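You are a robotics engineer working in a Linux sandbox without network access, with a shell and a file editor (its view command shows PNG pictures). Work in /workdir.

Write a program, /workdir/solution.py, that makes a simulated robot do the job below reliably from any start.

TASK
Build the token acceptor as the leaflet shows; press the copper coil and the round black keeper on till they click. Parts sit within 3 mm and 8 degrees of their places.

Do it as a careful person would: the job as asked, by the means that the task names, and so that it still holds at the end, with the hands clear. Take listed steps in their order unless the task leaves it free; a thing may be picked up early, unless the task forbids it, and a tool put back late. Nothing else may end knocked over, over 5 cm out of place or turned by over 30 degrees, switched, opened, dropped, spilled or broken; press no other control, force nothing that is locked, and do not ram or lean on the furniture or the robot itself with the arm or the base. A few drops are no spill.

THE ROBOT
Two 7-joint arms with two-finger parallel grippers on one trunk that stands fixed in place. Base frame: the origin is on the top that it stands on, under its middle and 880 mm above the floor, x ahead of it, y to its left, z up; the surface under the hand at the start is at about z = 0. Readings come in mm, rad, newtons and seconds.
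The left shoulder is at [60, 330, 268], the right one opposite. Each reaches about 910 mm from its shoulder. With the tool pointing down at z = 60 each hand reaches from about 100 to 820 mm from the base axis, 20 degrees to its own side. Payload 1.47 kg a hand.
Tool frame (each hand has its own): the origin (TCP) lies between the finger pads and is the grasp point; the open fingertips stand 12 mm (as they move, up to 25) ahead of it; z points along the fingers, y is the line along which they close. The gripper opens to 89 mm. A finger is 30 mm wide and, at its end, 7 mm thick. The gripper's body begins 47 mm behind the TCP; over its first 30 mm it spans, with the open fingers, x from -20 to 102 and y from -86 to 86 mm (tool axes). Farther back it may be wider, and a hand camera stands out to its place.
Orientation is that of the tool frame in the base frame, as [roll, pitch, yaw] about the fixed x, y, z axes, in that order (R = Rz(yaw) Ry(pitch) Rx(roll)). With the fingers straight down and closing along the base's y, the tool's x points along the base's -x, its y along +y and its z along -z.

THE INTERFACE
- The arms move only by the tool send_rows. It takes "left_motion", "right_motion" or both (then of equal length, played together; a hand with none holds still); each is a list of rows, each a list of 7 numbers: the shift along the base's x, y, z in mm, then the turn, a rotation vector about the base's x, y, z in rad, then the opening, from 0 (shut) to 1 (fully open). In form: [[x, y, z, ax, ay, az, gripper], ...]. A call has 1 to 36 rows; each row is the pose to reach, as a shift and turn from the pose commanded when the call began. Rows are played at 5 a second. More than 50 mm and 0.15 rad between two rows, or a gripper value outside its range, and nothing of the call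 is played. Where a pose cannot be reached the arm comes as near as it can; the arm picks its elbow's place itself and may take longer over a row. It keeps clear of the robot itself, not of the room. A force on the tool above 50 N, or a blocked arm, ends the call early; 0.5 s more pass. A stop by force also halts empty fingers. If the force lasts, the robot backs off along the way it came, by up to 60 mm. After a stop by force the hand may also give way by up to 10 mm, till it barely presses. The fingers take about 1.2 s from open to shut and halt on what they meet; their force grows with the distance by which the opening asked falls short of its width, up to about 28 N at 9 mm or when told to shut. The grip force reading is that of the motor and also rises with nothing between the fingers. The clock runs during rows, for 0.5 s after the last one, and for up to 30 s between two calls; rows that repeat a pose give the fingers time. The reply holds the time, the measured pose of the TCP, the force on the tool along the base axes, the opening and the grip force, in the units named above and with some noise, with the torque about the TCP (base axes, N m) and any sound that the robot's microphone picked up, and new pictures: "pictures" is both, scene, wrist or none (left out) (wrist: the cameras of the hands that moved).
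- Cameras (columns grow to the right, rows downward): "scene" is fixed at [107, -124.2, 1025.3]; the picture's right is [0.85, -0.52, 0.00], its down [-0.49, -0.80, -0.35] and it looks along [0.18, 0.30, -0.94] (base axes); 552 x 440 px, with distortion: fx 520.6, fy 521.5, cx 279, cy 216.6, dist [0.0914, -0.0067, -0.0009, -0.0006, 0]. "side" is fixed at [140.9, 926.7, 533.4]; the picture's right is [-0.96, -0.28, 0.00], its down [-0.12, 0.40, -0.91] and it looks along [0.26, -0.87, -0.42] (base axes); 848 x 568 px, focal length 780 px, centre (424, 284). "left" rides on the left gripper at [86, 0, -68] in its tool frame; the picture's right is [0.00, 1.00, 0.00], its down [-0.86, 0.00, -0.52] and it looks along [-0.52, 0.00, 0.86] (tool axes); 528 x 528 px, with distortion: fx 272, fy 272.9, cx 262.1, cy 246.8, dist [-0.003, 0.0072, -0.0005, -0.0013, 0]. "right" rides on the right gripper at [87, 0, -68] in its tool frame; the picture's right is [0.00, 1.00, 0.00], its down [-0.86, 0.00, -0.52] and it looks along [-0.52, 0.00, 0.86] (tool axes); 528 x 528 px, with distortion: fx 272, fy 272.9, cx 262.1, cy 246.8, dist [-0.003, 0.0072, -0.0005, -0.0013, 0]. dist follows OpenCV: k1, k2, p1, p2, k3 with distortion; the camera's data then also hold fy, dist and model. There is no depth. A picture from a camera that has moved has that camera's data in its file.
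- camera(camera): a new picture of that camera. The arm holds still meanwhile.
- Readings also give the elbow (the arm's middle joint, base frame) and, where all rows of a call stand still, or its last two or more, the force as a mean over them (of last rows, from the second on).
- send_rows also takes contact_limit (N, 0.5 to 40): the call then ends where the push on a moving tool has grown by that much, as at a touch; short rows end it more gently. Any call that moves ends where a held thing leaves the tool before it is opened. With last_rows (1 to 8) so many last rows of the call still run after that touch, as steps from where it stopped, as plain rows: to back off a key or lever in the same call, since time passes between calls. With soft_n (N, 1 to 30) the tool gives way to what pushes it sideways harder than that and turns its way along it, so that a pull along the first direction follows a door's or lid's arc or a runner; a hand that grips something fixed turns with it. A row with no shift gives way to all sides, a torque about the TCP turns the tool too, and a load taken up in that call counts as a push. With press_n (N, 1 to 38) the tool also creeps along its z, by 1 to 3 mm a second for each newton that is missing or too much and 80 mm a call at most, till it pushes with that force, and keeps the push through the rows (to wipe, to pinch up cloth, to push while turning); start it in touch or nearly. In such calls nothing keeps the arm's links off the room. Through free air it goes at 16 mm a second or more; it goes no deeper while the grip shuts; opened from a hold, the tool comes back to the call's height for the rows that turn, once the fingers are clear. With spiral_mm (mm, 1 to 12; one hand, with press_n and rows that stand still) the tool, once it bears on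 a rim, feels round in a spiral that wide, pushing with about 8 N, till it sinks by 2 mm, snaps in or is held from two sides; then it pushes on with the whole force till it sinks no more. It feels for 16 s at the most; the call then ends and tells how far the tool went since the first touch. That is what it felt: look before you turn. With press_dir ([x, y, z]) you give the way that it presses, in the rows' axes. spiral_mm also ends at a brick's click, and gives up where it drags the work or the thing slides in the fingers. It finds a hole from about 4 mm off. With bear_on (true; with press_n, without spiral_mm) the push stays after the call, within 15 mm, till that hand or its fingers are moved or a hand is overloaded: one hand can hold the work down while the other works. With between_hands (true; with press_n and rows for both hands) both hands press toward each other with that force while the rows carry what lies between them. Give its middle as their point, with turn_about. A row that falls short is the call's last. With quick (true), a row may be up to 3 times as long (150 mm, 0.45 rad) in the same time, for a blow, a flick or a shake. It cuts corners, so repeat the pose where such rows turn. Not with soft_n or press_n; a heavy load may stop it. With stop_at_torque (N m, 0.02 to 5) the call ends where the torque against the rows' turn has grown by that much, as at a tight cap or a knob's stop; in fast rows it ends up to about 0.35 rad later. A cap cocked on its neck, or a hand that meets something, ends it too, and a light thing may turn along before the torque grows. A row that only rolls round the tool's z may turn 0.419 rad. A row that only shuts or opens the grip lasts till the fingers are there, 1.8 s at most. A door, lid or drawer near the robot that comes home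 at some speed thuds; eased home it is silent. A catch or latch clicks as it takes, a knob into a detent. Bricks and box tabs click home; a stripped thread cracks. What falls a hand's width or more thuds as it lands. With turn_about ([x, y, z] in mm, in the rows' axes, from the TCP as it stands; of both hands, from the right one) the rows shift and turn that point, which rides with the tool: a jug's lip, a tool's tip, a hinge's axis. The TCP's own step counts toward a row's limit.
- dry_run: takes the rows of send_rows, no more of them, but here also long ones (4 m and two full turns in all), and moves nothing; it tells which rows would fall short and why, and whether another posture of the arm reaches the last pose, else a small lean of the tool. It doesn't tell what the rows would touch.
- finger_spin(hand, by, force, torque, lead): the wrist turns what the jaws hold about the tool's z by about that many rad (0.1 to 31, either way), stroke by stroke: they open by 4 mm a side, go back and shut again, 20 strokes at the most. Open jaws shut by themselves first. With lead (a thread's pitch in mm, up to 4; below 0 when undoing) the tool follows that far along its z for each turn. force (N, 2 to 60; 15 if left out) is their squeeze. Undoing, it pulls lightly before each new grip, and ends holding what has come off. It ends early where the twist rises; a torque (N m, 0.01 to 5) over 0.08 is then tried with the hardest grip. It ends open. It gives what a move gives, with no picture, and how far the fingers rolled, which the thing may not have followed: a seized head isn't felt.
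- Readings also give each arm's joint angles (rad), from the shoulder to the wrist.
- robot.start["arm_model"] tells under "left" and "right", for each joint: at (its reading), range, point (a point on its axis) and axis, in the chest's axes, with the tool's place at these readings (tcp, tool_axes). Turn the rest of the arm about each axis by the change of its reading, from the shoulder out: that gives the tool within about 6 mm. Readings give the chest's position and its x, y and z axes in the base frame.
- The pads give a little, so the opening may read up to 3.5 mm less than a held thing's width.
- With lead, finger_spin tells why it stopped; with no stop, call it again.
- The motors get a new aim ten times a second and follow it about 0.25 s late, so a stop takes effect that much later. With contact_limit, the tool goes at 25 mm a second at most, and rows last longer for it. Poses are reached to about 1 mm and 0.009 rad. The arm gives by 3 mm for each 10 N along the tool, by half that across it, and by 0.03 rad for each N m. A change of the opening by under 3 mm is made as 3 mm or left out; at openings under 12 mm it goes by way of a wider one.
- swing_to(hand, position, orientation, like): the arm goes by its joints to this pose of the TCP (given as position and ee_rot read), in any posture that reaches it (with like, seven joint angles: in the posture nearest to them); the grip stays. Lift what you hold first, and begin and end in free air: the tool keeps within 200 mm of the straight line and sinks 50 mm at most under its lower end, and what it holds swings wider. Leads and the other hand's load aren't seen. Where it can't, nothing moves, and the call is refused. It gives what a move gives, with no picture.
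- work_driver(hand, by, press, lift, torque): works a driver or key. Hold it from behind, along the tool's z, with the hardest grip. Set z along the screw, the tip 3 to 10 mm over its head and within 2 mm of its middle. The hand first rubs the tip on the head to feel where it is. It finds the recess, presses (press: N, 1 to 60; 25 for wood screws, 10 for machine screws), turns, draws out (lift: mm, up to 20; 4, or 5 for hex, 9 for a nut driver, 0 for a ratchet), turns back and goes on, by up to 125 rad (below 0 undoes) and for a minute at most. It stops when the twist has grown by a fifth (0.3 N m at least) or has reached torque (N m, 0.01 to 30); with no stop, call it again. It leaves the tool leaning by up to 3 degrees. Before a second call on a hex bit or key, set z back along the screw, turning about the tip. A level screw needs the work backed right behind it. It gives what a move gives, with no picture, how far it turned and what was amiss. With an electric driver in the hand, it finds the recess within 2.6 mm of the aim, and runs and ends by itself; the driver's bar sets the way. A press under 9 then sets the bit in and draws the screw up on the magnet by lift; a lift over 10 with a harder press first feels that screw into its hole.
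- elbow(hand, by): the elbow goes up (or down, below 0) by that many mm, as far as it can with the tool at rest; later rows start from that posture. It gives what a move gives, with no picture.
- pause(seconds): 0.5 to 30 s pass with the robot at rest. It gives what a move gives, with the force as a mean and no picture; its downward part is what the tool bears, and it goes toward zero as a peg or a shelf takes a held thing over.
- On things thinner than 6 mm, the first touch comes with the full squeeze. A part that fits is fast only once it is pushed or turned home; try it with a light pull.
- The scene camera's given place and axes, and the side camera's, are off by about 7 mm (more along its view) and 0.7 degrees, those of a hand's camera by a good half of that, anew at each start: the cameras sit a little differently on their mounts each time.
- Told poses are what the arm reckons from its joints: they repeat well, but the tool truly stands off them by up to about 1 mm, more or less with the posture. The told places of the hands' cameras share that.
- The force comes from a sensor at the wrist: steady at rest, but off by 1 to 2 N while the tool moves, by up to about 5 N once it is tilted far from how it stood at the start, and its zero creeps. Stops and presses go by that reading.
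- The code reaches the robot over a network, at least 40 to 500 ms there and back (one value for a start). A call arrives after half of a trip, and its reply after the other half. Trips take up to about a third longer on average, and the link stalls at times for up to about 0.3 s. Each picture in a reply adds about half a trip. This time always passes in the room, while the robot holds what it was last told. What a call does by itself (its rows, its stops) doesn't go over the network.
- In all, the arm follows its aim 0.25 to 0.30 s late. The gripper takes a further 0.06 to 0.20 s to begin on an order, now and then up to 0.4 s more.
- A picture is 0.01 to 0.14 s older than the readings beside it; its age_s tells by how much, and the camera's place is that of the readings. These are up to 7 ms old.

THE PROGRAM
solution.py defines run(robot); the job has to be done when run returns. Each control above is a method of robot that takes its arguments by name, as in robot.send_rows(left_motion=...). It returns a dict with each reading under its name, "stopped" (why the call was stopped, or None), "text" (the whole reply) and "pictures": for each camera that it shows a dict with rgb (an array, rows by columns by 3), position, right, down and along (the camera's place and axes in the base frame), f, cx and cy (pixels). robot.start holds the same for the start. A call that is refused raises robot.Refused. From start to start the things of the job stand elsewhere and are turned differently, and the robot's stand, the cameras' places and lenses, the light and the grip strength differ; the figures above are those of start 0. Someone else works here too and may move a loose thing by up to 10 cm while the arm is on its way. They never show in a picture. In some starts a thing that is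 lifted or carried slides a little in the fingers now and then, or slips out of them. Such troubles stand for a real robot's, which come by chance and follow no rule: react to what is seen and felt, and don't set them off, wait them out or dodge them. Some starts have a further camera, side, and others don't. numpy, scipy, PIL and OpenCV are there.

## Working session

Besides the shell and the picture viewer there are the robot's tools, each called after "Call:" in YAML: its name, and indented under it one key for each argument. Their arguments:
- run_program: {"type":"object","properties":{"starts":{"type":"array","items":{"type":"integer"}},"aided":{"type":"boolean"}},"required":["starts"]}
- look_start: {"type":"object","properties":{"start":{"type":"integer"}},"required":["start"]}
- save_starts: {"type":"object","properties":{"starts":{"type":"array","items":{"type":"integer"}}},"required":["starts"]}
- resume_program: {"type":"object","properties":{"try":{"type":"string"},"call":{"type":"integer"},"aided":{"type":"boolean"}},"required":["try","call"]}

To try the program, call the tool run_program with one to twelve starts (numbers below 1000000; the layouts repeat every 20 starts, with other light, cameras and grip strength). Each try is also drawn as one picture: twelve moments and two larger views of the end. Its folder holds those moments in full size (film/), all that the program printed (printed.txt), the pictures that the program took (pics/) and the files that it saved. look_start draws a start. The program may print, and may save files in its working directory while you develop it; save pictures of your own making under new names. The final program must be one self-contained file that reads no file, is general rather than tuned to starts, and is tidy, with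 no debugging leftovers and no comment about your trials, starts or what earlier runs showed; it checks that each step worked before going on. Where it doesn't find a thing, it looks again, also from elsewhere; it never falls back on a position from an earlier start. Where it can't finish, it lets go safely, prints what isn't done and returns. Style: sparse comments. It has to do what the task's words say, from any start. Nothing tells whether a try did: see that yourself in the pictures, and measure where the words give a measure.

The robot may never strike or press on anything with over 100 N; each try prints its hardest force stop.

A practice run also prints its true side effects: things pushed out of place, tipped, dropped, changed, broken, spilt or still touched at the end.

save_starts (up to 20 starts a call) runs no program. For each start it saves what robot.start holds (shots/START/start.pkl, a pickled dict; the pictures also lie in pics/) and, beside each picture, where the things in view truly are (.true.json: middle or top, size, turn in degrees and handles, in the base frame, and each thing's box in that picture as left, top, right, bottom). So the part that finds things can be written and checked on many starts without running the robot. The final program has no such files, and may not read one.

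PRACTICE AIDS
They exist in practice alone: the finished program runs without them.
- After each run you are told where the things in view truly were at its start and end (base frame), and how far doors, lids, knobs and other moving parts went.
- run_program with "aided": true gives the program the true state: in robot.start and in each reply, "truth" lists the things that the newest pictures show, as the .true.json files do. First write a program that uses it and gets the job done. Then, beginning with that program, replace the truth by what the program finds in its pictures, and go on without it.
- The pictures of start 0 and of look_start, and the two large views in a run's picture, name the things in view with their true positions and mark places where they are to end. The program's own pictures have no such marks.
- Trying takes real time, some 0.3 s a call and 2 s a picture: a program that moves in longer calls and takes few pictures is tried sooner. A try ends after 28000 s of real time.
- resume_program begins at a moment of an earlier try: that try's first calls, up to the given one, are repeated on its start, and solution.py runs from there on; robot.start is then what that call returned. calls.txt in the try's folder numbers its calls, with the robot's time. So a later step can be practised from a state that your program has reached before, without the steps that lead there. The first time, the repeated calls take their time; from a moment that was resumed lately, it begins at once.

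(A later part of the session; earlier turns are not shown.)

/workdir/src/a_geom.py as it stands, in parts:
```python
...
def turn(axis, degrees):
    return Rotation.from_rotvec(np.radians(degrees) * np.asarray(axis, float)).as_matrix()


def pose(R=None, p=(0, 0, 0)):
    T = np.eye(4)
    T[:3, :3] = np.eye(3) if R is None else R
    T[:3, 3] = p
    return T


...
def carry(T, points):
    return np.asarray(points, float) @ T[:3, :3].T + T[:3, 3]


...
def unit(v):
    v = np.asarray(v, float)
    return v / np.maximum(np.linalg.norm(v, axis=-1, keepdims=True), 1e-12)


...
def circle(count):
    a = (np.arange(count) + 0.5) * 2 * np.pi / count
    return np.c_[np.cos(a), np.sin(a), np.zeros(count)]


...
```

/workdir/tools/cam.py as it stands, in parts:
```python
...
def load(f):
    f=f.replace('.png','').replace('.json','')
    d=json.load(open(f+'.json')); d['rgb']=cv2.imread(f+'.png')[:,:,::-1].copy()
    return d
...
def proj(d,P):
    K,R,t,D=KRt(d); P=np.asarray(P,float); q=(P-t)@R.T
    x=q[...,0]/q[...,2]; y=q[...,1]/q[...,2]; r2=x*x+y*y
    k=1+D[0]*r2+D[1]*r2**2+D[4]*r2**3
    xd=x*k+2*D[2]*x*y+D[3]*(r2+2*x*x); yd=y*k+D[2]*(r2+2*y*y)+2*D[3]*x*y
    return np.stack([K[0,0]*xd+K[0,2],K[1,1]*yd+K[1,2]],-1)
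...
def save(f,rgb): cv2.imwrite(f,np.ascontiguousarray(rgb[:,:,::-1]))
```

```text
credit switch 45 0 [0.0, -0.644, 0.476, 2.866, 0.36, 0.901, -1.065] [-0.3 -0.1 -0.2]
credit switch -45 0 [-0.328, -0.799, 0.81, 2.841, 0.653, 1.026, 0.272] [-0.3 -0.2 -0.2]
gate plate 45 0 [-0.278, -0.208, 0.693, 2.461, 0.178, 0.852, -0.927] [ 0.1 -0.2 -0.3]
gate plate -45 0 [-0.548, -0.278, 0.955, 2.459, 0.3, 0.871, 0.552] [ 0.2 -0.5 -0.3]
return lever 45 0 [-0.286, 0.089, 0.927, 2.295, -0.103, 0.794, -0.709] [ 0.2 -0.2 -0.1]
return lever -45 0 [-0.22, 0.082, 0.859, 2.293, -0.089, 0.796, 0.85] [-0.3 -0.3  0. ]
lever keeper 45 0 [-0.211, -0.435, 0.337, 2.789, 0.202, 0.778, -0.941] [-0.3  0.1  0.2]
lever keeper -45 0 [-0.532, -0.515, 0.677, 2.779, 0.435, 0.826, 0.45] [-0.1  0.   0.1]

start 6: the program ran to its end; ended at 148 s after 62 calls; force stops 0; side effects: none; picture: runs/009_start6/film.png
truly, at the start (base frame, mm): token rail middle [147.0, 69.0, 13.0], turned -133.0 degrees; slug magnet middle [146.0, -154.0, 11.0], turned 80.0 degrees; weighing rocker middle [260.0, 189.0, 19.0], turned 11.0 degrees; credit switch middle [344.0, -182.0, 12.0], turned -89.0 degrees; gate plate middle [412.0, -70.0, 22.0], turned -94.0 degrees; return lever middle [436.0, 165.0, 18.0], turned 159.0 degrees; lockout coil middle [342.0, 234.0, 8.0], turned -157.0 degrees; lever keeper middle [266.0, -192.0, 8.0], turned -113.0 degrees; order card middle [445.0, 40.0, 541.0], turned -180.0 degrees; token acceptor chassis middle [255.0, 22.0, 49.0], turned -90.0 degrees; token acceptor leaflet middle [591.0, 178.0, 133.0], turned -89.0 degrees; token acceptor work board middle [320.0, 20.0, 6.0], turned -90.0 degrees; peg tray middle [600.0, 65.0, 555.0], turned -90.0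 degrees; bag of socks middle [550.0, 213.0, 549.0]; token counter weighing pan middle [570.0, -170.0, 85.0], slid to 0.0 (shut -2.0, open 24.0); counter zero key middle [492.0, -188.0, 33.0], slid to -0.0 (shut 0.0, open 3.0)
truly, at the end (base frame, mm): token rail middle [147.0, 69.0, 13.0], turned -133.0 degrees; slug magnet middle [146.0, -154.0, 11.0], turned 80.0 degrees; weighing rocker middle [260.0, 189.0, 19.0], turned 11.0 degrees; credit switch middle [344.0, -182.0, 12.0], turned -89.0 degrees; gate plate middle [412.0, -70.0, 22.0], turned -94.0 degrees; return lever middle [436.0, 165.0, 18.0], turned 159.0 degrees; lockout coil middle [342.0, 234.0, 8.0], turned -157.0 degrees; lever keeper middle [266.0, -192.0, 8.0], turned -113.0 degrees; wash card middle [230.0, -530.0, 1.0], turned -175.0 degrees; wash card middle [360.0, -520.0, 1.0], turned -98.0 degrees; ticket printer switch middle [460.0, -512.0, 78.0], turned to 40.0 degrees (shut 0.0, open 40.0); print key middle [502.0, -470.0, 98.0], slid to -0.0 (shut 0.0, open 3.0); sealer time dial middle [526.0, 530.0, 27.0], turned to 0.0 degrees (shut 0.0, open 180.0); weighing tray middle [230.0, 720.0, 6.0], turned -90.0 degrees; ticket printer lid middle [577.0, -470.0, 101.0], turned to -0.0 degrees (shut 0.0, open 100.0); token counter switch middle [485.0, -223.0, 29.0], turned to -0.0 degrees (shut 0.0, open 40.0)
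truly, parts that move: token counter weighing pan slides from -2 (shut) to 24 (open) mm: 0 at the start, 0 to 0 on the way, 0 at the end; counter zero key slides from 0 (shut) to 3 (open) mm: -0 at the start, -0 to -0 on the way, -0 at the end; sealer time dial turns from 0 (shut) to 180 (open) degrees: 0 at the start, 0 to 0 on the way, 0 at the end; sealer arm turns from 0 (shut) to 20 (open) degrees: -0 at the start, -0 to -0 on the way, -0 at the end; token counter switch turns from 0 (shut) to 40 (open) degrees: -0 at the start, -0 to -0 on the way, -0 at the end; ticket printer switch turns from 0 (shut) to 40 (open) degrees: 40 at the start, 40 to 40 on the way, 40 at the end; print key slides from 0 (shut) to 3 (open) mm: -0 at the start, -0 to -0 on the way, -0 at the end; ticket printer lid turns from 0 (shut) to 100 (open) degrees: -0 at the start, -0 to -0 on the way, -0 at the end
weighing rocker 45 0 [0.01, -0.84, 0.66, 2.911, 0.562, 1.026, 0.344] [-0.4  0.1  0.1]
weighing rocker -45 0 [0.347, -0.717, 0.298, 2.93, 0.246, 0.923, -0.974] [-0.2 -0.2  0.2]
token rail 45 0 [0.386, -0.796, 0.908, 2.812, 0.717, 1.025, 0.23] [0.  0.3 0.3]
token rail -45 0 [0.712, -0.616, 0.583, 2.845, 0.428, 0.874, -1.112] [-0.3  0.2  0.1]
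lockout coil 45 0 [-0.314, -0.52, 0.684, 2.78, 0.44, 0.827, 0.449] [-0.3 -0.1  0.2]
lockout coil -45 0 [0.01, -0.438, 0.342, 2.794, 0.206, 0.773, -0.939] [-0.3 -0.3 -0.1]
return lever 45 0 [-0.26, -0.051, 0.672, 2.405, 0.045, 0.782, 0.752] [ 0.3 -0.3 -0.3]
return lever -45 0 [-0.122, -0.051, 0.534, 2.409, 0.037, 0.777, -0.812] [ 0.3 -0.2  0.1]
slug magnet 45 0 [0.569, -1.138, 0.654, 3.053, 0.632, 1.21, -1.274] [-0.3 -0.1  0.4]
slug magnet -45 0 [0.576, -1.136, 0.651, 3.054, 0.628, 1.203, 0.298] [-0.2  0.   0.1]
credit switch 45 0 [0.278, -0.349, 0.211, 2.721, 0.103, 0.764, -0.86] [-0.3  0.   0.3]
credit switch -45 0 [0.009, -0.377, 0.489, 2.714, 0.25, 0.778, 0.592] [ 0.1  0.1 -0.3]
gate plate 45 0 [0.182, 0.003, 0.454, 2.285, -0.003, 0.859, -0.785] [-0.1 -0.2  0. ]
gate plate -45 0 [0.194, 0.002, 0.443, 2.288, -0.003, 0.853, 0.785] [-0.3  0.  -0.4]
lever keeper 45 0 [0.457, -0.654, 0.152, 2.948, 0.126, 0.846, -0.88] [ 0.3 -0.1  0.1]
lever keeper -45 0 [0.127, -0.719, 0.525, 2.93, 0.433, 0.909, 0.457] [ 0.  -0.2 -0.2]

start 7: the program ran to its end; ended at 135 s after 63 calls; force stops 0; side effects: none; picture: runs/009_start7/film.png
truly, at the start (base frame, mm): token rail middle [152.0, 125.0, 14.0], turned -141.0 degrees; slug magnet middle [145.0, -196.0, 8.0], turned 150.0 degrees; weighing rocker middle [332.0, 233.0, 7.0], turned 40.0 degrees; credit switch middle [414.0, -189.0, 8.0], turned 59.0 degrees; gate plate middle [412.0, -70.0, 22.0], turned -94.0 degrees; return lever middle [398.0, 157.0, 18.0], turned -176.0 degrees; lockout coil middle [259.0, 209.0, 20.0], turned -106.0 degrees; lever keeper middle [465.0, 120.0, 20.0], turned 78.0 degrees; token acceptor chassis middle [255.0, 22.0, 49.0], turned -90.0 degrees; token acceptor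 work board middle [320.0, 20.0, 6.0], turned -90.0 degrees; counter zero key middle [492.0, -188.0, 33.0], slid to -0.0 (shut 0.0, open 3.0); token counter weighing pan middle [570.0, -170.0, 85.0], slid to 0.0 (shut -2.0, open 24.0); sealer time dial middle [526.0, 530.0, 27.0], turned to 0.0 degrees (shut 0.0, open 180.0); token acceptor leaflet middle [594.0, 190.0, 133.0], turned -89.0 degrees; token counter switch middle [485.0, -223.0, 29.0], turned to -0.0 degrees (shut 0.0, open 40.0)
truly, at the end (base frame, mm): token rail middle [152.0, 125.0, 14.0], turned -141.0 degrees; slug magnet middle [145.0, -196.0, 8.0], turned 150.0 degrees; weighing rocker middle [332.0, 233.0, 7.0], turned 40.0 degrees; credit switch middle [414.0, -189.0, 8.0], turned 59.0 degrees; gate plate middle [412.0, -70.0, 22.0], turned -94.0 degrees; return lever middle [398.0, 157.0, 18.0], turned -176.0 degrees; lockout coil middle [259.0, 209.0, 20.0], turned -106.0 degrees; lever keeper middle [465.0, 120.0, 20.0], turned 78.0 degrees; wash card middle [230.0, -530.0, 1.0], turned -175.0 degrees; wash card middle [360.0, -520.0, 1.0], turned -98.0 degrees; ticket printer switch middle [460.0, -512.0, 78.0], turned to 40.0 degrees (shut 0.0, open 40.0); print key middle [502.0, -470.0, 98.0], slid to -0.0 (shut 0.0, open 3.0); sealer time dial middle [526.0, 530.0, 27.0], turned to 0.0 degrees (shut 0.0, open 180.0); weighing tray middle [230.0, 720.0, 6.0], turned -90.0 degrees; ticket printer lid middle [577.0, -470.0, 101.0], turned to -0.0 degrees (shut 0.0, open 100.0); token counter switch middle [485.0, -223.0, 29.0], turned to -0.0 degrees (shut 0.0, open 40.0)
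truly, parts that move: counter zero key slides from 0 (shut) to 3 (open) mm: -0 at the start, -0 to -0 on the way, -0 at the end; token counter weighing pan slides from -2 (shut) to 24 (open) mm: 0 at the start, 0 to 0 on the way, 0 at the end; sealer time dial turns from 0 (shut) to 180 (open) degrees: 0 at the start, 0 to 0 on the way, 0 at the end; token counter switch turns from 0 (shut) to 40 (open) degrees: -0 at the start, -0 to -0 on the way, -0 at the end; print key slides from 0 (shut) to 3 (open) mm: -0 at the start, -0 to -0 on the way, -0 at the end; ticket printer switch turns from 0 (shut) to 40 (open) degrees: 40 at the start, 40 to 40 on the way, 40 at the end; ticket printer lid turns from 0 (shut) to 100 (open) degrees: -0 at the start, -0 to -0 on the way, -0 at the end
weighing rocker 45 0 [-0.244, -0.543, 0.63, 2.81, 0.426, 0.831, 0.459] [-0.3  0.4  0.2]
weighing rocker -45 0 [0.082, -0.468, 0.283, 2.824, 0.18, 0.778, -0.92] [ 0.1 -0.2  0. ]
token rail 45 0 [0.415, -1.045, 0.803, 2.953, 0.74, 1.183, 0.199] [-0.3  0.3  0.4]
token rail -45 0 [0.75, -0.862, 0.459, 2.991, 0.414, 0.998, -1.11] [0.3 0.3 0. ]
lockout coil 45 0 [-0.044, -0.901, 0.648, 2.939, 0.571, 1.072, 0.332] [-0.3  0.  -0.4]
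lockout coil -45 0 [0.283, -0.789, 0.295, 2.965, 0.258, 0.96, -0.984] [ 0.   0.3 -0.3]
return lever 45 0 [-0.279, -0.194, 0.75, 2.513, 0.192, 0.784, 0.639] [-0.1 -0.1  0.3]
return lever -45 0 [-0.037, -0.162, 0.51, 2.515, 0.112, 0.773, -0.871] [ 0.3 -0.3 -0.1]
lever keeper 45 0 [-0.084, 0.106, 0.569, 2.243, -0.077, 0.81, 0.841] [-0.3 -0.1  0.1]
lever keeper -45 0 [-0.229, 0.12, 0.717, 2.241, -0.106, 0.815, -0.707] [-0.3  0.2  0.1]
slug magnet 45 -12 [0.604, -1.028, 0.726, 3.002, 0.483, 1.239, -1.016] [ 0.  -0.4 -0.1]
slug magnet -45 -12 [0.051, -1.07, 0.78, 2.967, 0.716, 1.412, -0.035] [-0.   0.1 -0. ]
credit switch 45 0 [-0.314, -0.154, 0.7, 2.525, 0.147, 0.737, -0.895] [-0.3  0.8 -0.3]
credit switch -45 0 [-0.62, -0.213, 1.002, 2.517, 0.264, 0.757, 0.583] [ 0.1  0.  -0.1]
gate plate 45 0 [-0.318, 0.0, 0.955, 2.29, -0.002, 0.85, -0.784] [-0.4  0.4  0. ]
gate plate -45 0 [-0.271, 0.005, 0.906, 2.286, -0.003, 0.853, 0.787] [ 0.1 -0.2 -0.4]

start 8: the program ran to its end; ended at 162 s after 63 calls; force stops 0; side effects: none; picture: runs/009_start8/film.png
truly, at the start (base frame, mm): token rail middle [140.0, -154.0, 6.0], turned -52.0 degrees; slug magnet middle [155.0, -234.0, 11.0], turned 91.0 degrees; weighing rocker middle [303.0, 89.0, 19.0], turned 44.0 degrees; credit switch middle [298.0, -265.0, 18.0], turned -168.0 degrees; gate plate middle [401.0, -105.0, 22.0], turned -11.0 degrees; return lever middle [414.0, 34.0, 18.0], turned -132.0 degrees; lockout coil middle [370.0, 103.0, 20.0], turned 82.0 degrees; lever keeper middle [315.0, -195.0, 20.0], turned -119.0 degrees; order card middle [445.0, -60.0, 541.0], turned -180.0 degrees; token acceptor chassis middle [255.0, -78.0, 49.0], turned -90.0 degrees; token acceptor work board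 middle [320.0, -80.0, 6.0], turned -90.0 degrees; token counter weighing pan middle [570.0, -270.0, 85.0], slid to 0.0 (shut -2.0, open 24.0); counter zero key middle [492.0, -288.0, 33.0], slid to -0.0 (shut 0.0, open 3.0); token counter switch middle [485.0, -323.0, 29.0], turned to -0.0 degrees (shut 0.0, open 40.0); token acceptor leaflet middle [601.0, 123.0, 133.0], turned -90.0 degrees; face towel middle [542.0, 358.0, 543.0], its own corners [[399.0, 506.0, 543.0], [392.0, 235.0, 543.0], [668.0, 220.0, 543.0], [675.0, 491.0, 543.0]], 100% lying open
truly, at the end (base frame, mm): token rail middle [140.0, -154.0, 6.0], turned -52.0 degrees; slug magnet middle [155.0, -234.0, 11.0], turned 91.0 degrees; weighing rocker middle [303.0, 89.0, 19.0], turned 44.0 degrees; credit switch middle [298.0, -265.0, 18.0], turned -168.0 degrees; gate plate middle [401.0, -105.0, 22.0], turned -11.0 degrees; return lever middle [414.0, 34.0, 18.0], turned -132.0 degrees; lockout coil middle [370.0, 103.0, 20.0], turned 82.0 degrees; lever keeper middle [315.0, -195.0, 20.0], turned -119.0 degrees; weighing tray middle [230.0, 620.0, 6.0], turned -90.0 degrees; wash card middle [230.0, -630.0, 1.0], turned -175.0 degrees; wash card middle [360.0, -620.0, 1.0], turned -98.0 degrees; sealer time dial middle [526.0, 430.0, 27.0], turned to 0.0 degrees (shut 0.0, open 180.0); token counter switch middle [485.0, -323.0, 29.0], turned to -0.0 degrees (shut 0.0, open 40.0); ticket printer lid middle [577.0, -570.0, 101.0], turned to -0.0 degrees (shut 0.0, open 100.0); counter zero key middle [492.0, -288.0, 33.0], slid to -0.0 (shut 0.0, open 3.0); sealer arm middle [580.0, 619.0, 148.0], turned to -0.0 degrees (shut 0.0, open 20.0)
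truly, parts that move: token counter weighing pan slides from -2 (shut) to 24 (open) mm: 0 at the start, 0 to 0 on the way, 0 at the end; counter zero key slides from 0 (shut) to 3 (open) mm: -0 at the start, -0 to -0 on the way, -0 at the end; token counter switch turns from 0 (shut) to 40 (open) degrees: -0 at the start, -0 to -0 on the way, -0 at the end; sealer time dial turns from 0 (shut) to 180 (open) degrees: 0 at the start, 0 to 0 on the way, 0 at the end; sealer arm turns from 0 (shut) to 20 (open) degrees: -0 at the start, -0 to -0 on the way, -0 at the end; print key slides from 0 (shut) to 3 (open) mm: -0 at the start, -0 to -0 on the way, -0 at the end; ticket printer lid turns from 0 (shut) to 100 (open) degrees: -0 at the start, -0 to -0 on the way, -0 at the end
weighing rocker 45 0 [-1.625, 0.37, 2.395, 2.634, -0.344, 0.812, 1.051] [0.1 0.2 0. ]
weighing rocker -45 0 [-1.304, 0.536, 2.084, 2.608, -0.593, 0.911, -0.323] [0.2 0.3 0.3]
lockout coil 45 0 [-1.555, 0.229, 2.19, 2.496, -0.262, 0.794, 0.984] [0.2 0.3 0. ]
lockout coil -45 0 [-1.269, 0.386, 1.916, 2.477, -0.482, 0.862, -0.417] [-0.2 -0.1  0.3]
return lever 45 0 [-1.326, -0.274, 1.988, 2.21, 0.335, 0.852, 0.536] [ 0.3 -0.1 -0.3]
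return lever -45 0 [-1.475, -0.199, 2.15, 2.218, 0.229, 0.829, -0.955] [-0.3  0.   0. ]
slug magnet 45 -12 [0.695, -1.059, 0.431, 3.072, 0.248, 1.269, -0.791] [-0.2 -0.6 -0.2]
slug magnet -45 -12 [0.126, -1.063, 0.463, 3.051, 0.478, 1.353, 0.15] [ 0.1 -0.  -0.1]
token rail 45 0 [0.866, -1.023, 0.363, 3.094, 0.353, 1.07, -1.042] [ 0.1 -0.1  0.3]
token rail -45 0 [0.627, -1.127, 0.641, 3.072, 0.621, 1.183, 0.316] [ 0.3 -0.3  0. ]
credit switch 45 0 [0.279, -0.684, -0.01, 2.936, -0.01, 0.89, -0.771] [-0.3  0.3 -0.2]
credit switch -45 0 [-0.056, -0.716, 0.363, 2.927, 0.297, 0.92, 0.562] [-0.2  0.2 -0.5]
gate plate 45 0 [0.278, -0.093, 0.304, 2.391, 0.04, 0.841, -0.819] [ 0.4  0.3 -0.3]
gate plate -45 0 [0.201, -0.099, 0.38, 2.395, 0.049, 0.836, 0.75] [ 0.2  0.3 -0.2]
lever keeper 45 0 [0.408, -0.492, 0.082, 2.81, 0.058, 0.824, -0.827] [-0.4 -0.3  0. ]
lever keeper -45 0 [0.084, -0.531, 0.426, 2.801, 0.279, 0.85, 0.569] [ 0.1 -0.3  0.3]

start 9: the program ran to its end; ended at 137 s after 62 calls; force stops 0; side effects: none; picture: runs/009_start9/film.png
truly, at the start (base frame, mm): token rail middle [167.0, 161.0, 18.0], turned 66.0 degrees; slug magnet middle [211.0, -200.0, 8.0], turned -67.0 degrees; weighing rocker middle [347.0, 105.0, 19.0], turned 102.0 degrees; credit switch middle [450.0, -26.0, 18.0], turned -162.0 degrees; gate plate middle [414.0, -136.0, 22.0], turned 109.0 degrees; return lever middle [440.0, 131.0, 18.0], turned 146.0 degrees; lockout coil middle [408.0, 234.0, 10.0], turned -127.0 degrees; lever keeper middle [380.0, -36.0, 20.0], turned 103.0 degrees; order card middle [445.0, 40.0, 541.0], turned -180.0 degrees; token acceptor chassis middle [255.0, 22.0, 49.0], turned -90.0 degrees; bag of socks middle [550.0, 213.0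, 549.0]; token acceptor work board middle [320.0, 20.0, 6.0], turned -90.0 degrees; sponge middle [461.0, -82.0, 556.0]; counter zero key middle [492.0, -188.0, 33.0], slid to -0.0 (shut 0.0, open 3.0); token counter weighing pan middle [570.0, -170.0, 85.0], slid to 0.0 (shut -2.0, open 24.0); token counter switch middle [485.0, -223.0, 29.0], turned to -0.0 degrees (shut 0.0, open 40.0)
truly, at the end (base frame, mm): token rail middle [167.0, 161.0, 18.0], turned 66.0 degrees; slug magnet middle [211.0, -200.0, 8.0], turned -67.0 degrees; weighing rocker middle [347.0, 105.0, 19.0], turned 102.0 degrees; credit switch middle [450.0, -26.0, 18.0], turned -162.0 degrees; gate plate middle [414.0, -136.0, 22.0], turned 109.0 degrees; return lever middle [440.0, 131.0, 18.0], turned 146.0 degrees; lockout coil middle [408.0, 234.0, 10.0], turned -127.0 degrees; lever keeper middle [380.0, -36.0, 20.0], turned 103.0 degrees; wash card middle [230.0, -530.0, 1.0], turned -175.0 degrees; wash card middle [360.0, -520.0, 1.0], turned -98.0 degrees; ticket printer switch middle [460.0, -512.0, 78.0], turned to 40.0 degrees (shut 0.0, open 40.0); print key middle [502.0, -470.0, 98.0], slid to -0.0 (shut 0.0, open 3.0); sealer time dial middle [526.0, 530.0, 27.0], turned to 0.0 degrees (shut 0.0, open 180.0); weighing tray middle [230.0, 720.0, 6.0], turned -90.0 degrees; ticket printer lid middle [577.0, -470.0, 101.0], turned to -0.0 degrees (shut 0.0, open 100.0); token counter switch middle [485.0, -223.0, 29.0], turned to -0.0 degrees (shut 0.0, open 40.0)
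truly, parts that move: counter zero key slides from 0 (shut) to 3 (open) mm: -0 at the start, -0 to -0 on the way, -0 at the end; token counter weighing pan slides from -2 (shut) to 24 (open) mm: 0 at the start, 0 to 0 on the way, 0 at the end; token counter switch turns from 0 (shut) to 40 (open) degrees: -0 at the start, -0 to -0 on the way, -0 at the end; sealer time dial turns from 0 (shut) to 180 (open) degrees: 0 at the start, 0 to 0 on the way, 0 at the end; sealer arm turns from 0 (shut) to 20 (open) degrees: -0 at the start, -0 to -0 on the way, -0 at the end; ticket printer switch turns from 0 (shut) to 40 (open) degrees: 40 at the start, 40 to 40 on the way, 40 at the end; print key slides from 0 (shut) to 3 (open) mm: -0 at the start, -0 to -0 on the way, -0 at the end; ticket printer lid turns from 0 (shut) to 100 (open) degrees: -0 at the start, -0 to -0 on the way, -0 at the end
weighing rocker 45 0 [0.37, -0.208, 0.295, 2.569, 0.093, 0.773, 0.716] [-0.5  0.2  0.4]
weighing rocker -45 0 [0.552, -0.195, 0.113, 2.567, 0.033, 0.771, -0.81] [-0.1  0.3 -0.5]
token rail 45 0 [0.656, -1.025, 0.421, 3.049, 0.398, 1.108, 0.476] [-0.1  0.  -0.1]
token rail -45 0 [0.981, -0.963, 0.033, 3.063, 0.03, 1.047, -0.805] [-0.3  0.3 -0.3]
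lockout coil 45 0 [0.134, -0.19, 0.14, 2.59, 0.033, 0.74, 0.761] [-0.2 -0.3  0.1]
lockout coil -45 0 [0.323, -0.19, -0.054, 2.592, -0.016, 0.738, -0.773] [-0.1  0.2  0. ]
return lever 45 0 [0.304, 0.01, 0.18, 2.347, -0.002, 0.784, 0.784] [-0.4 -0.3  0.1]
return lever -45 0 [0.323, 0.012, 0.159, 2.347, -0.002, 0.782, -0.782] [ 0.2  0.  -0.3]
slug magnet 45 0 [0.244, -1.049, 0.567, 3.058, 0.545, 1.124, -1.199] [ 0.2 -0.3  0. ]
slug magnet -45 0 [0.12, -1.131, 0.705, 3.044, 0.679, 1.206, 0.262] [-0.3  0.1  0.4]
credit switch 45 0 [-0.101, 0.291, 0.801, 2.091, -0.276, 0.86, -0.588] [-0.3  0.3 -0.5]
credit switch -45 0 [0.052, 0.257, 0.635, 2.091, -0.195, 0.852, 0.929] [ 0.   0.  -0.4]
gate plate 45 0 [-0.094, -0.129, 0.588, 2.409, 0.099, 0.841, -0.864] [ 0.1 -0.3 -0.1]
gate plate -45 0 [-0.194, -0.14, 0.688, 2.41, 0.119, 0.84, 0.693] [ 0.3 -0.3 -0.3]
lever keeper 45 0 [0.042, 0.035, 0.705, 2.32, -0.033, 0.799, -0.761] [-0.3  0.3  0.1]
lever keeper -45 0 [0.049, 0.033, 0.696, 2.321, -0.03, 0.794, 0.806] [-0.2  0.3  0. ]

start 10: the program ran to its end; ended at 160 s after 63 calls; force stops 0; side effects: none; picture: runs/009_start10/film.png
truly, at the start (base frame, mm): token rail middle [184.0, 281.0, 13.0], turned 125.0 degrees; slug magnet middle [209.0, -153.0, 8.0], turned 138.0 degrees; weighing rocker middle [342.0, 86.0, 19.0], turned 81.0 degrees; credit switch middle [328.0, -129.0, 14.0], turned 115.0 degrees; gate plate middle [412.0, -20.0, 22.0], turned -94.0 degrees; return lever middle [433.0, 114.0, 18.0], turned 79.0 degrees; lockout coil middle [298.0, 286.0, 8.0], turned -17.0 degrees; lever keeper middle [373.0, -136.0, 8.0], turned -171.0 degrees; order card middle [445.0, 90.0, 541.0], turned -180.0 degrees; sponge middle [454.0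, -45.0, 556.0]; ink pad middle [605.0, -35.0, 548.0], turned -90.0 degrees; token acceptor chassis middle [255.0, 72.0, 49.0], turned -90.0 degrees; token acceptor work board middle [320.0, 70.0, 6.0], turned -90.0 degrees; folded tea towel middle [535.0, -200.0, 548.0], turned -89.0 degrees; folded tea towel middle [535.0, -199.0, 565.0], turned -92.0 degrees; token counter weighing pan middle [570.0, -120.0, 85.0], slid to 0.0 (shut -2.0, open 24.0)
truly, at the end (base frame, mm): token rail middle [184.0, 281.0, 13.0], turned 125.0 degrees; slug magnet middle [209.0, -153.0, 8.0], turned 138.0 degrees; weighing rocker middle [342.0, 86.0, 19.0], turned 81.0 degrees; credit switch middle [328.0, -129.0, 14.0], turned 115.0 degrees; gate plate middle [412.0, -20.0, 22.0], turned -94.0 degrees; return lever middle [433.0, 114.0, 18.0], turned 79.0 degrees; lockout coil middle [298.0, 286.0, 8.0], turned -17.0 degrees; lever keeper middle [373.0, -136.0, 8.0], turned -171.0 degrees; wash card middle [230.0, -480.0, 1.0], turned -175.0 degrees; wash card middle [360.0, -470.0, 1.0], turned -98.0 degrees; ticket printer switch middle [460.0, -462.0, 78.0], turned to 40.0 degrees (shut 0.0, open 40.0); print key middle [502.0, -420.0, 98.0], slid to -0.0 (shut 0.0, open 3.0); sealer time dial middle [526.0, 580.0, 27.0], turned to 0.0 degrees (shut 0.0, open 180.0); ticket printer lid middle [577.0, -420.0, 101.0], turned to -0.0 degrees (shut 0.0, open 100.0); laundry scale middle [440.0, -730.0, 47.0], turned -90.0 degrees; weighing tray middle [230.0, 770.0, 6.0], turned -90.0 degrees
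truly, parts that move: token counter weighing pan slides from -2 (shut) to 24 (open) mm: 0 at the start, 0 to 0 on the way, 0 at the end; sealer time dial turns from 0 (shut) to 180 (open) degrees: 0 at the start, 0 to 0 on the way, 0 at the end; counter zero key slides from 0 (shut) to 3 (open) mm: -0 at the start, -0 to -0 on the way, -0 at the end; token counter switch turns from 0 (shut) to 40 (open) degrees: -0 at the start, -0 to -0 on the way, -0 at the end; ticket printer switch turns from 0 (shut) to 40 (open) degrees: 40 at the start, 40 to 40 on the way, 40 at the end; print key slides from 0 (shut) to 3 (open) mm: -0 at the start, -0 to -0 on the way, -0 at the end; ticket printer lid turns from 0 (shut) to 100 (open) degrees: -0 at the start, -0 to -0 on the way, -0 at the end
weighing rocker 45 0 [0.426, -0.176, 0.286, 2.541, 0.072, 0.771, 0.728] [-0.3  0.5 -0.2]
weighing rocker -45 0 [0.588, -0.173, 0.126, 2.543, 0.03, 0.768, -0.806] [-0.3  0.1  0.2]
token rail 45 -12 [0.093, -1.012, 0.024, 3.075, 0.129, 1.264, 0.463] [-0.   0.2  0.1]
token rail -45 -12 [0.646, -1.005, -0.007, 3.074, -0.117, 1.264, -0.475] [-0.1  0.3  0.1]
lockout coil 45 0 [0.065, -0.689, 0.143, 2.965, 0.117, 0.862, 0.7] [-0.3 -0.2  0.3]
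lockout coil -45 0 [0.391, -0.696, -0.243, 2.964, -0.204, 0.869, -0.632] [ 0.1 -0.2 -0.1]
return lever 45 0 [0.38, 0.021, 0.145, 2.332, -0.005, 0.791, 0.787] [ 0.5 -0.3  0.3]
return lever -45 0 [0.391, 0.016, 0.134, 2.34, -0.005, 0.784, -0.782] [-0.3  0.3  0.3]
slug magnet 45 0 [-1.445, 1.07, 2.234, 2.934, -0.831, 1.204, -0.136] [-0.4 -0.4 -0.3]
slug magnet -45 0 [-1.749, 0.846, 2.541, 2.969, -0.532, 0.995, 1.187] [-0.3 -0.1  0.2]
credit switch 45 0 [-1.311, 0.707, 1.967, 2.613, -0.78, 1.018, -0.182] [-0.1 -0.4  0.1]
credit switch -45 0 [-1.592, 0.457, 2.22, 2.648, -0.487, 0.848, 1.162] [ 0.1 -0.2  0.3]
gate plate 45 0 [-0.557, 0.417, 1.365, 2.145, -0.503, 0.969, -0.417] [ 0.3  0.6 -0.2]
gate plate -45 0 [-0.318, 0.202, 1.072, 2.162, -0.225, 0.895, 0.948] [0.1 0.2 0.1]
lever keeper 45 0 [-0.286, -0.236, 0.848, 2.562, 0.258, 0.754, -0.981] [-0.2  0.   0.2]
lever keeper -45 0 [-0.637, -0.41, 1.197, 2.541, 0.522, 0.833, 0.389] [-0.4  0.3  0.1]
```

```bash
cd /workdir; cat > tools/fk.py <<'E'
import sys,pickle; sys.path.insert(0,'/workdir/src')
from a_geom import *
S=pickle.load(open('/workdir/shots/0/start.pkl','rb'))
def fk(side,q):
    m=S['arm_model'][side]; T=np.eye(4); pts=[]
    for a,p,q0,qq in zip(m['axis'],m['point'],m['at'],q):
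        pts.append(carry(T,p)+[0,0,268]); R=turn(unit(a),np.degrees(qq-q0)); T=T@pose(R,np.array(p)-R@p)
    return np.array(pts),carry(T,m['tcp'])+[0,0,268],T[:3,:3]@np.array(m['tool_axes']).T
if __name__=='__main__':
  for q in ([-1.361, 0.25, 1.888, 2.48, -0.346, 0.771, 1.045],[-0.621, 0.433, 1.445, 2.182, -0.534, 0.979, -0.344],[-0.384, 0.185, 1.159, 2.196, -0.22, 0.88, 0.949],[-0.557, 0.417, 1.365, 2.145, -0.503, 0.969, -0.417],[-1.133, 0.644, 1.705, 2.435, -0.794, 0.979, -0.187]):
    p,t,_=fk('right',q); print(np.round(p[[3,4,6]]).tolist(),np.round(t))
E
python3 tools/fk.py; cat runs/009_start0/calls.txt | sed -n 44,58p; ls runs/009_start0/film
```

```text
[[121.0, -375.0, 556.0], [344.0, -187.0, 361.0], [398.0, -133.0, 264.0]] [ 398. -133.  114.]
[[195.0, -363.0, 531.0], [368.0, -90.0, 393.0], [400.0, -22.0, 296.0]] [400. -23. 146.]
[[147.0, -313.0, 552.0], [353.0, -77.0, 393.0], [399.0, -17.0, 296.0]] [399. -16. 147.]
[[196.0, -354.0, 532.0], [378.0, -87.0, 394.0], [413.0, -20.0, 297.0]] [413. -20. 147.]
[[179.0, -462.0, 507.0], [366.0, -202.0, 361.0], [398.0, -134.0, 264.0]] [ 398. -133.  114.]
44 99.5 s send_rows
45 99.6 s camera
46 102.7 s send_rows
47 102.8 s camera
48 107.9 s send_rows
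49 108.0 s camera
50 112.1 s send_rows
51 112.2 s camera
52 117.3 s send_rows
53 117.4 s camera
54 122.8 s send_rows
55 126.4 s send_rows
56 126.5 s camera
57 130.8 s send_rows
58 130.9 s camera
00_0s.png
01_17s.png
02_22s.png
03_40s.png
04_56s.png
05_61s.png
06_79s.png
07_87s.png
08_103s.png
09_123s.png
10_131s.png
11_140s.png
```

View /workdir/runs/009_start0/film.png

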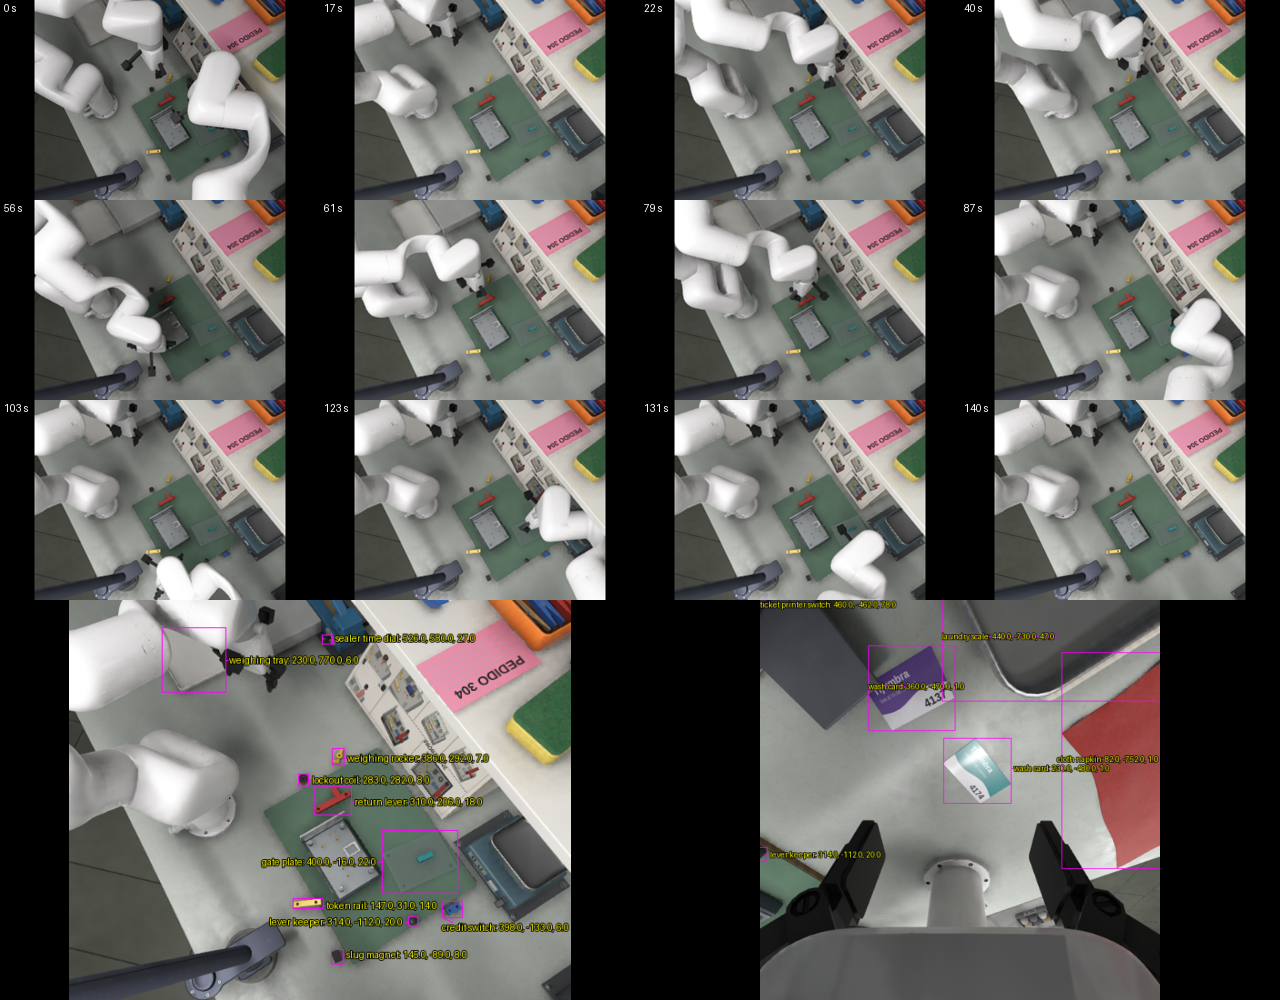

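```bash
cd /workdir; python3 - <<'E'
import cv2,numpy as np
a=cv2.imread('runs/009_start0/film/09_123s.png'); print(a.shape)
b=cv2.imread('shots/10/pics/000_side.png'); c=cv2.imread('shots/9/pics/000_side.png'); d=cv2.imread('shots/3/pics/000_side.png')
f=lambda x:cv2.resize(x,(848,568))
cv2.imwrite('out/a.png',np.vstack([np.hstack([f(a),f(b)]),np.hstack([f(c),f(d)])]))
E
```

```text
(400, 640, 3)
```

View /workdir/out/a.png

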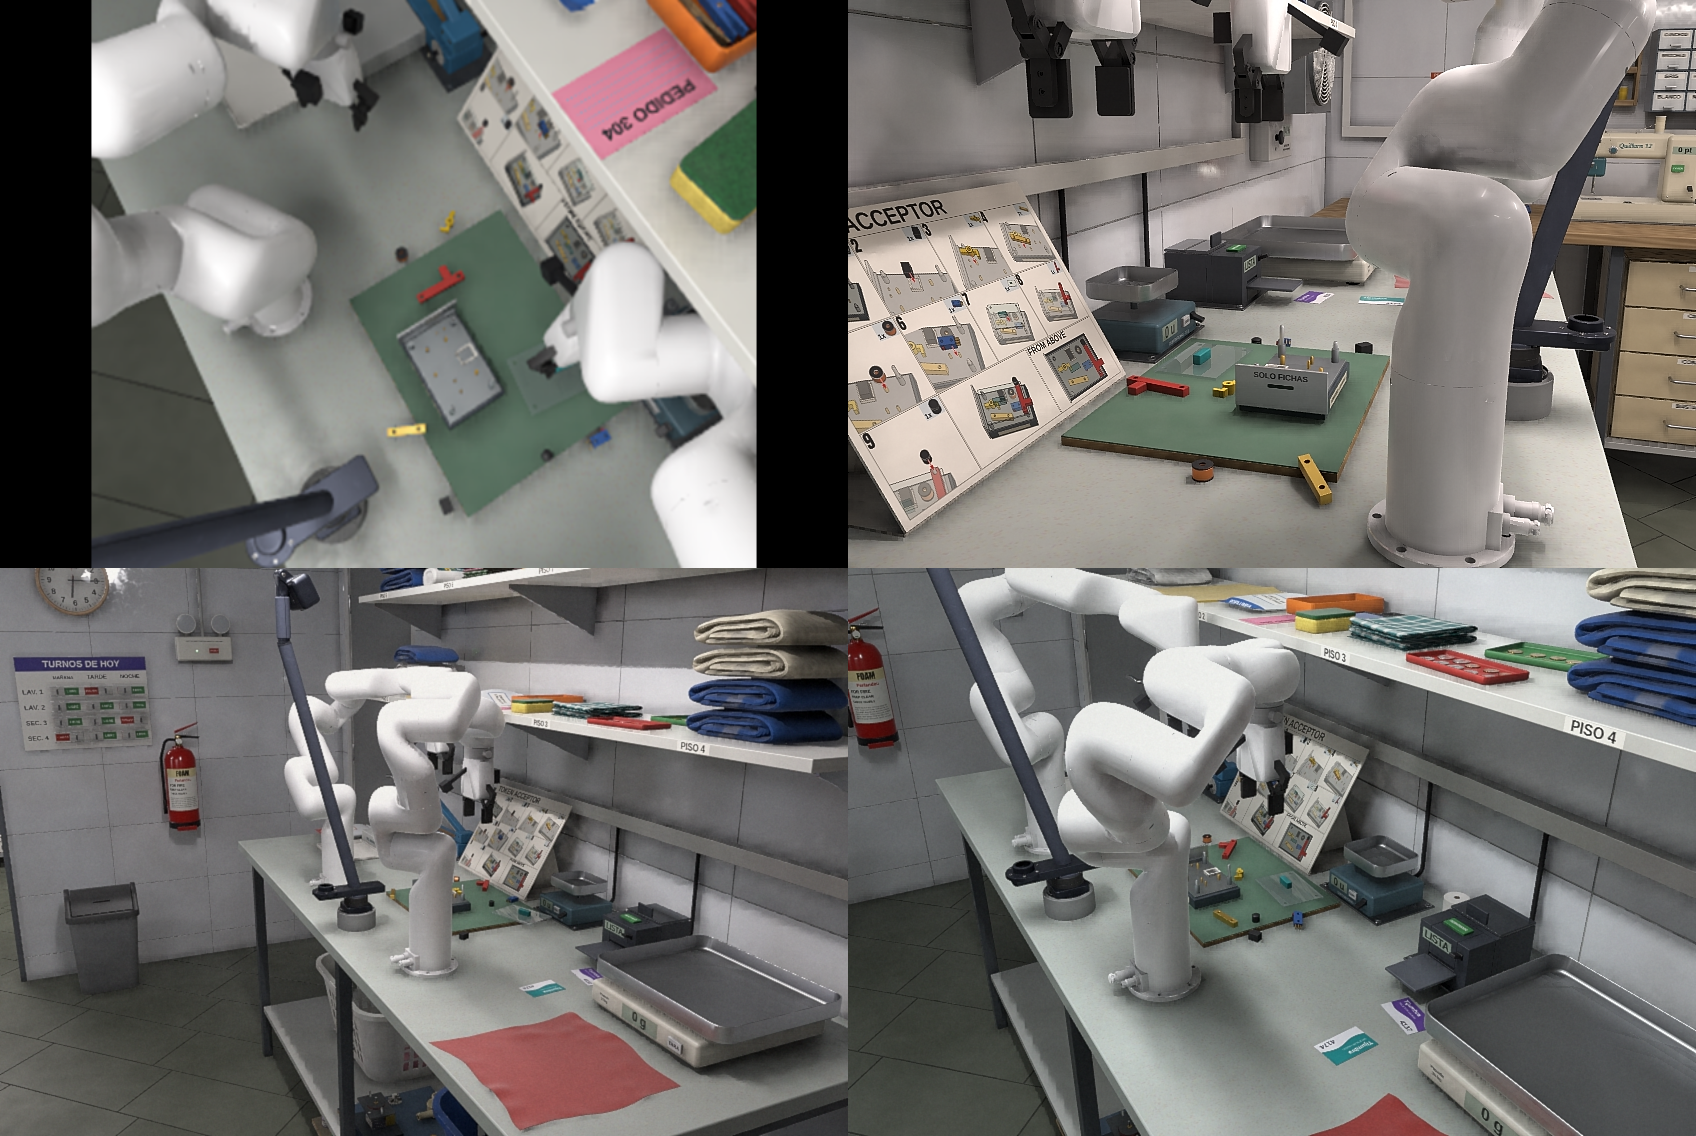

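```bash
cd /workdir; cat > tools/t5.py <<'E'
import sys; sys.path.insert(0,'tools')
from fk import *
from cam import load,proj,save
def frames(side,q):
    m=S['arm_model'][side]; T=np.eye(4); pts=[];ax=[]
    for a,p,q0,qq in zip(m['axis'],m['point'],m['at'],q):
        pts.append(carry(T,p)+[0,0,268]); ax.append(T[:3,:3]@unit(a)); R=turn(unit(a),np.degrees(qq-q0)); T=T@pose(R,np.array(p)-R@p)
    return np.array(pts),np.array(ax)
def balls(side,q):
    p,a=frames(side,q); sg=1 if side=='right' else -1
    W=p[4]; f=a[4]*sg; b=-a[5]*sg
    return [(W+b*d-f*s,r) for s,d,r in ((0,0,45),(0,60,42),(50,0,40),(100,0,40),(150,45,35),(190,70,32),(230,70,35),(280,60,42),(340,50,45))]+[(p[3],50)]
if __name__=='__main__':
  ims=[]
  for s,c in ((0,'scene'),(5,'scene'),(2,'scene'),(3,'side'),(9,'scene'),(10,'scene')):
    st=pickle.load(open(f'shots/{s}/start.pkl','rb')); d=load(f'shots/{s}/pics/000_{c}'); im=d['rgb'].copy()
    for side in ('left','right'):
        for P,r in balls(side,st[side+'_joint angles']):
            u=proj(d,P); z=(P-d['position'])@np.array(d['along']); cv2.circle(im,(int(u[0]),int(u[1])),int(r*d['f']/z),(255,0,0),1)
    ims.append(cv2.resize(im,(660,520)))
  save('out/a.png',np.vstack([np.hstack(ims[:3]),np.hstack(ims[3:])]))
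E
python3 tools/t5.py
```

```text
(no output)
```

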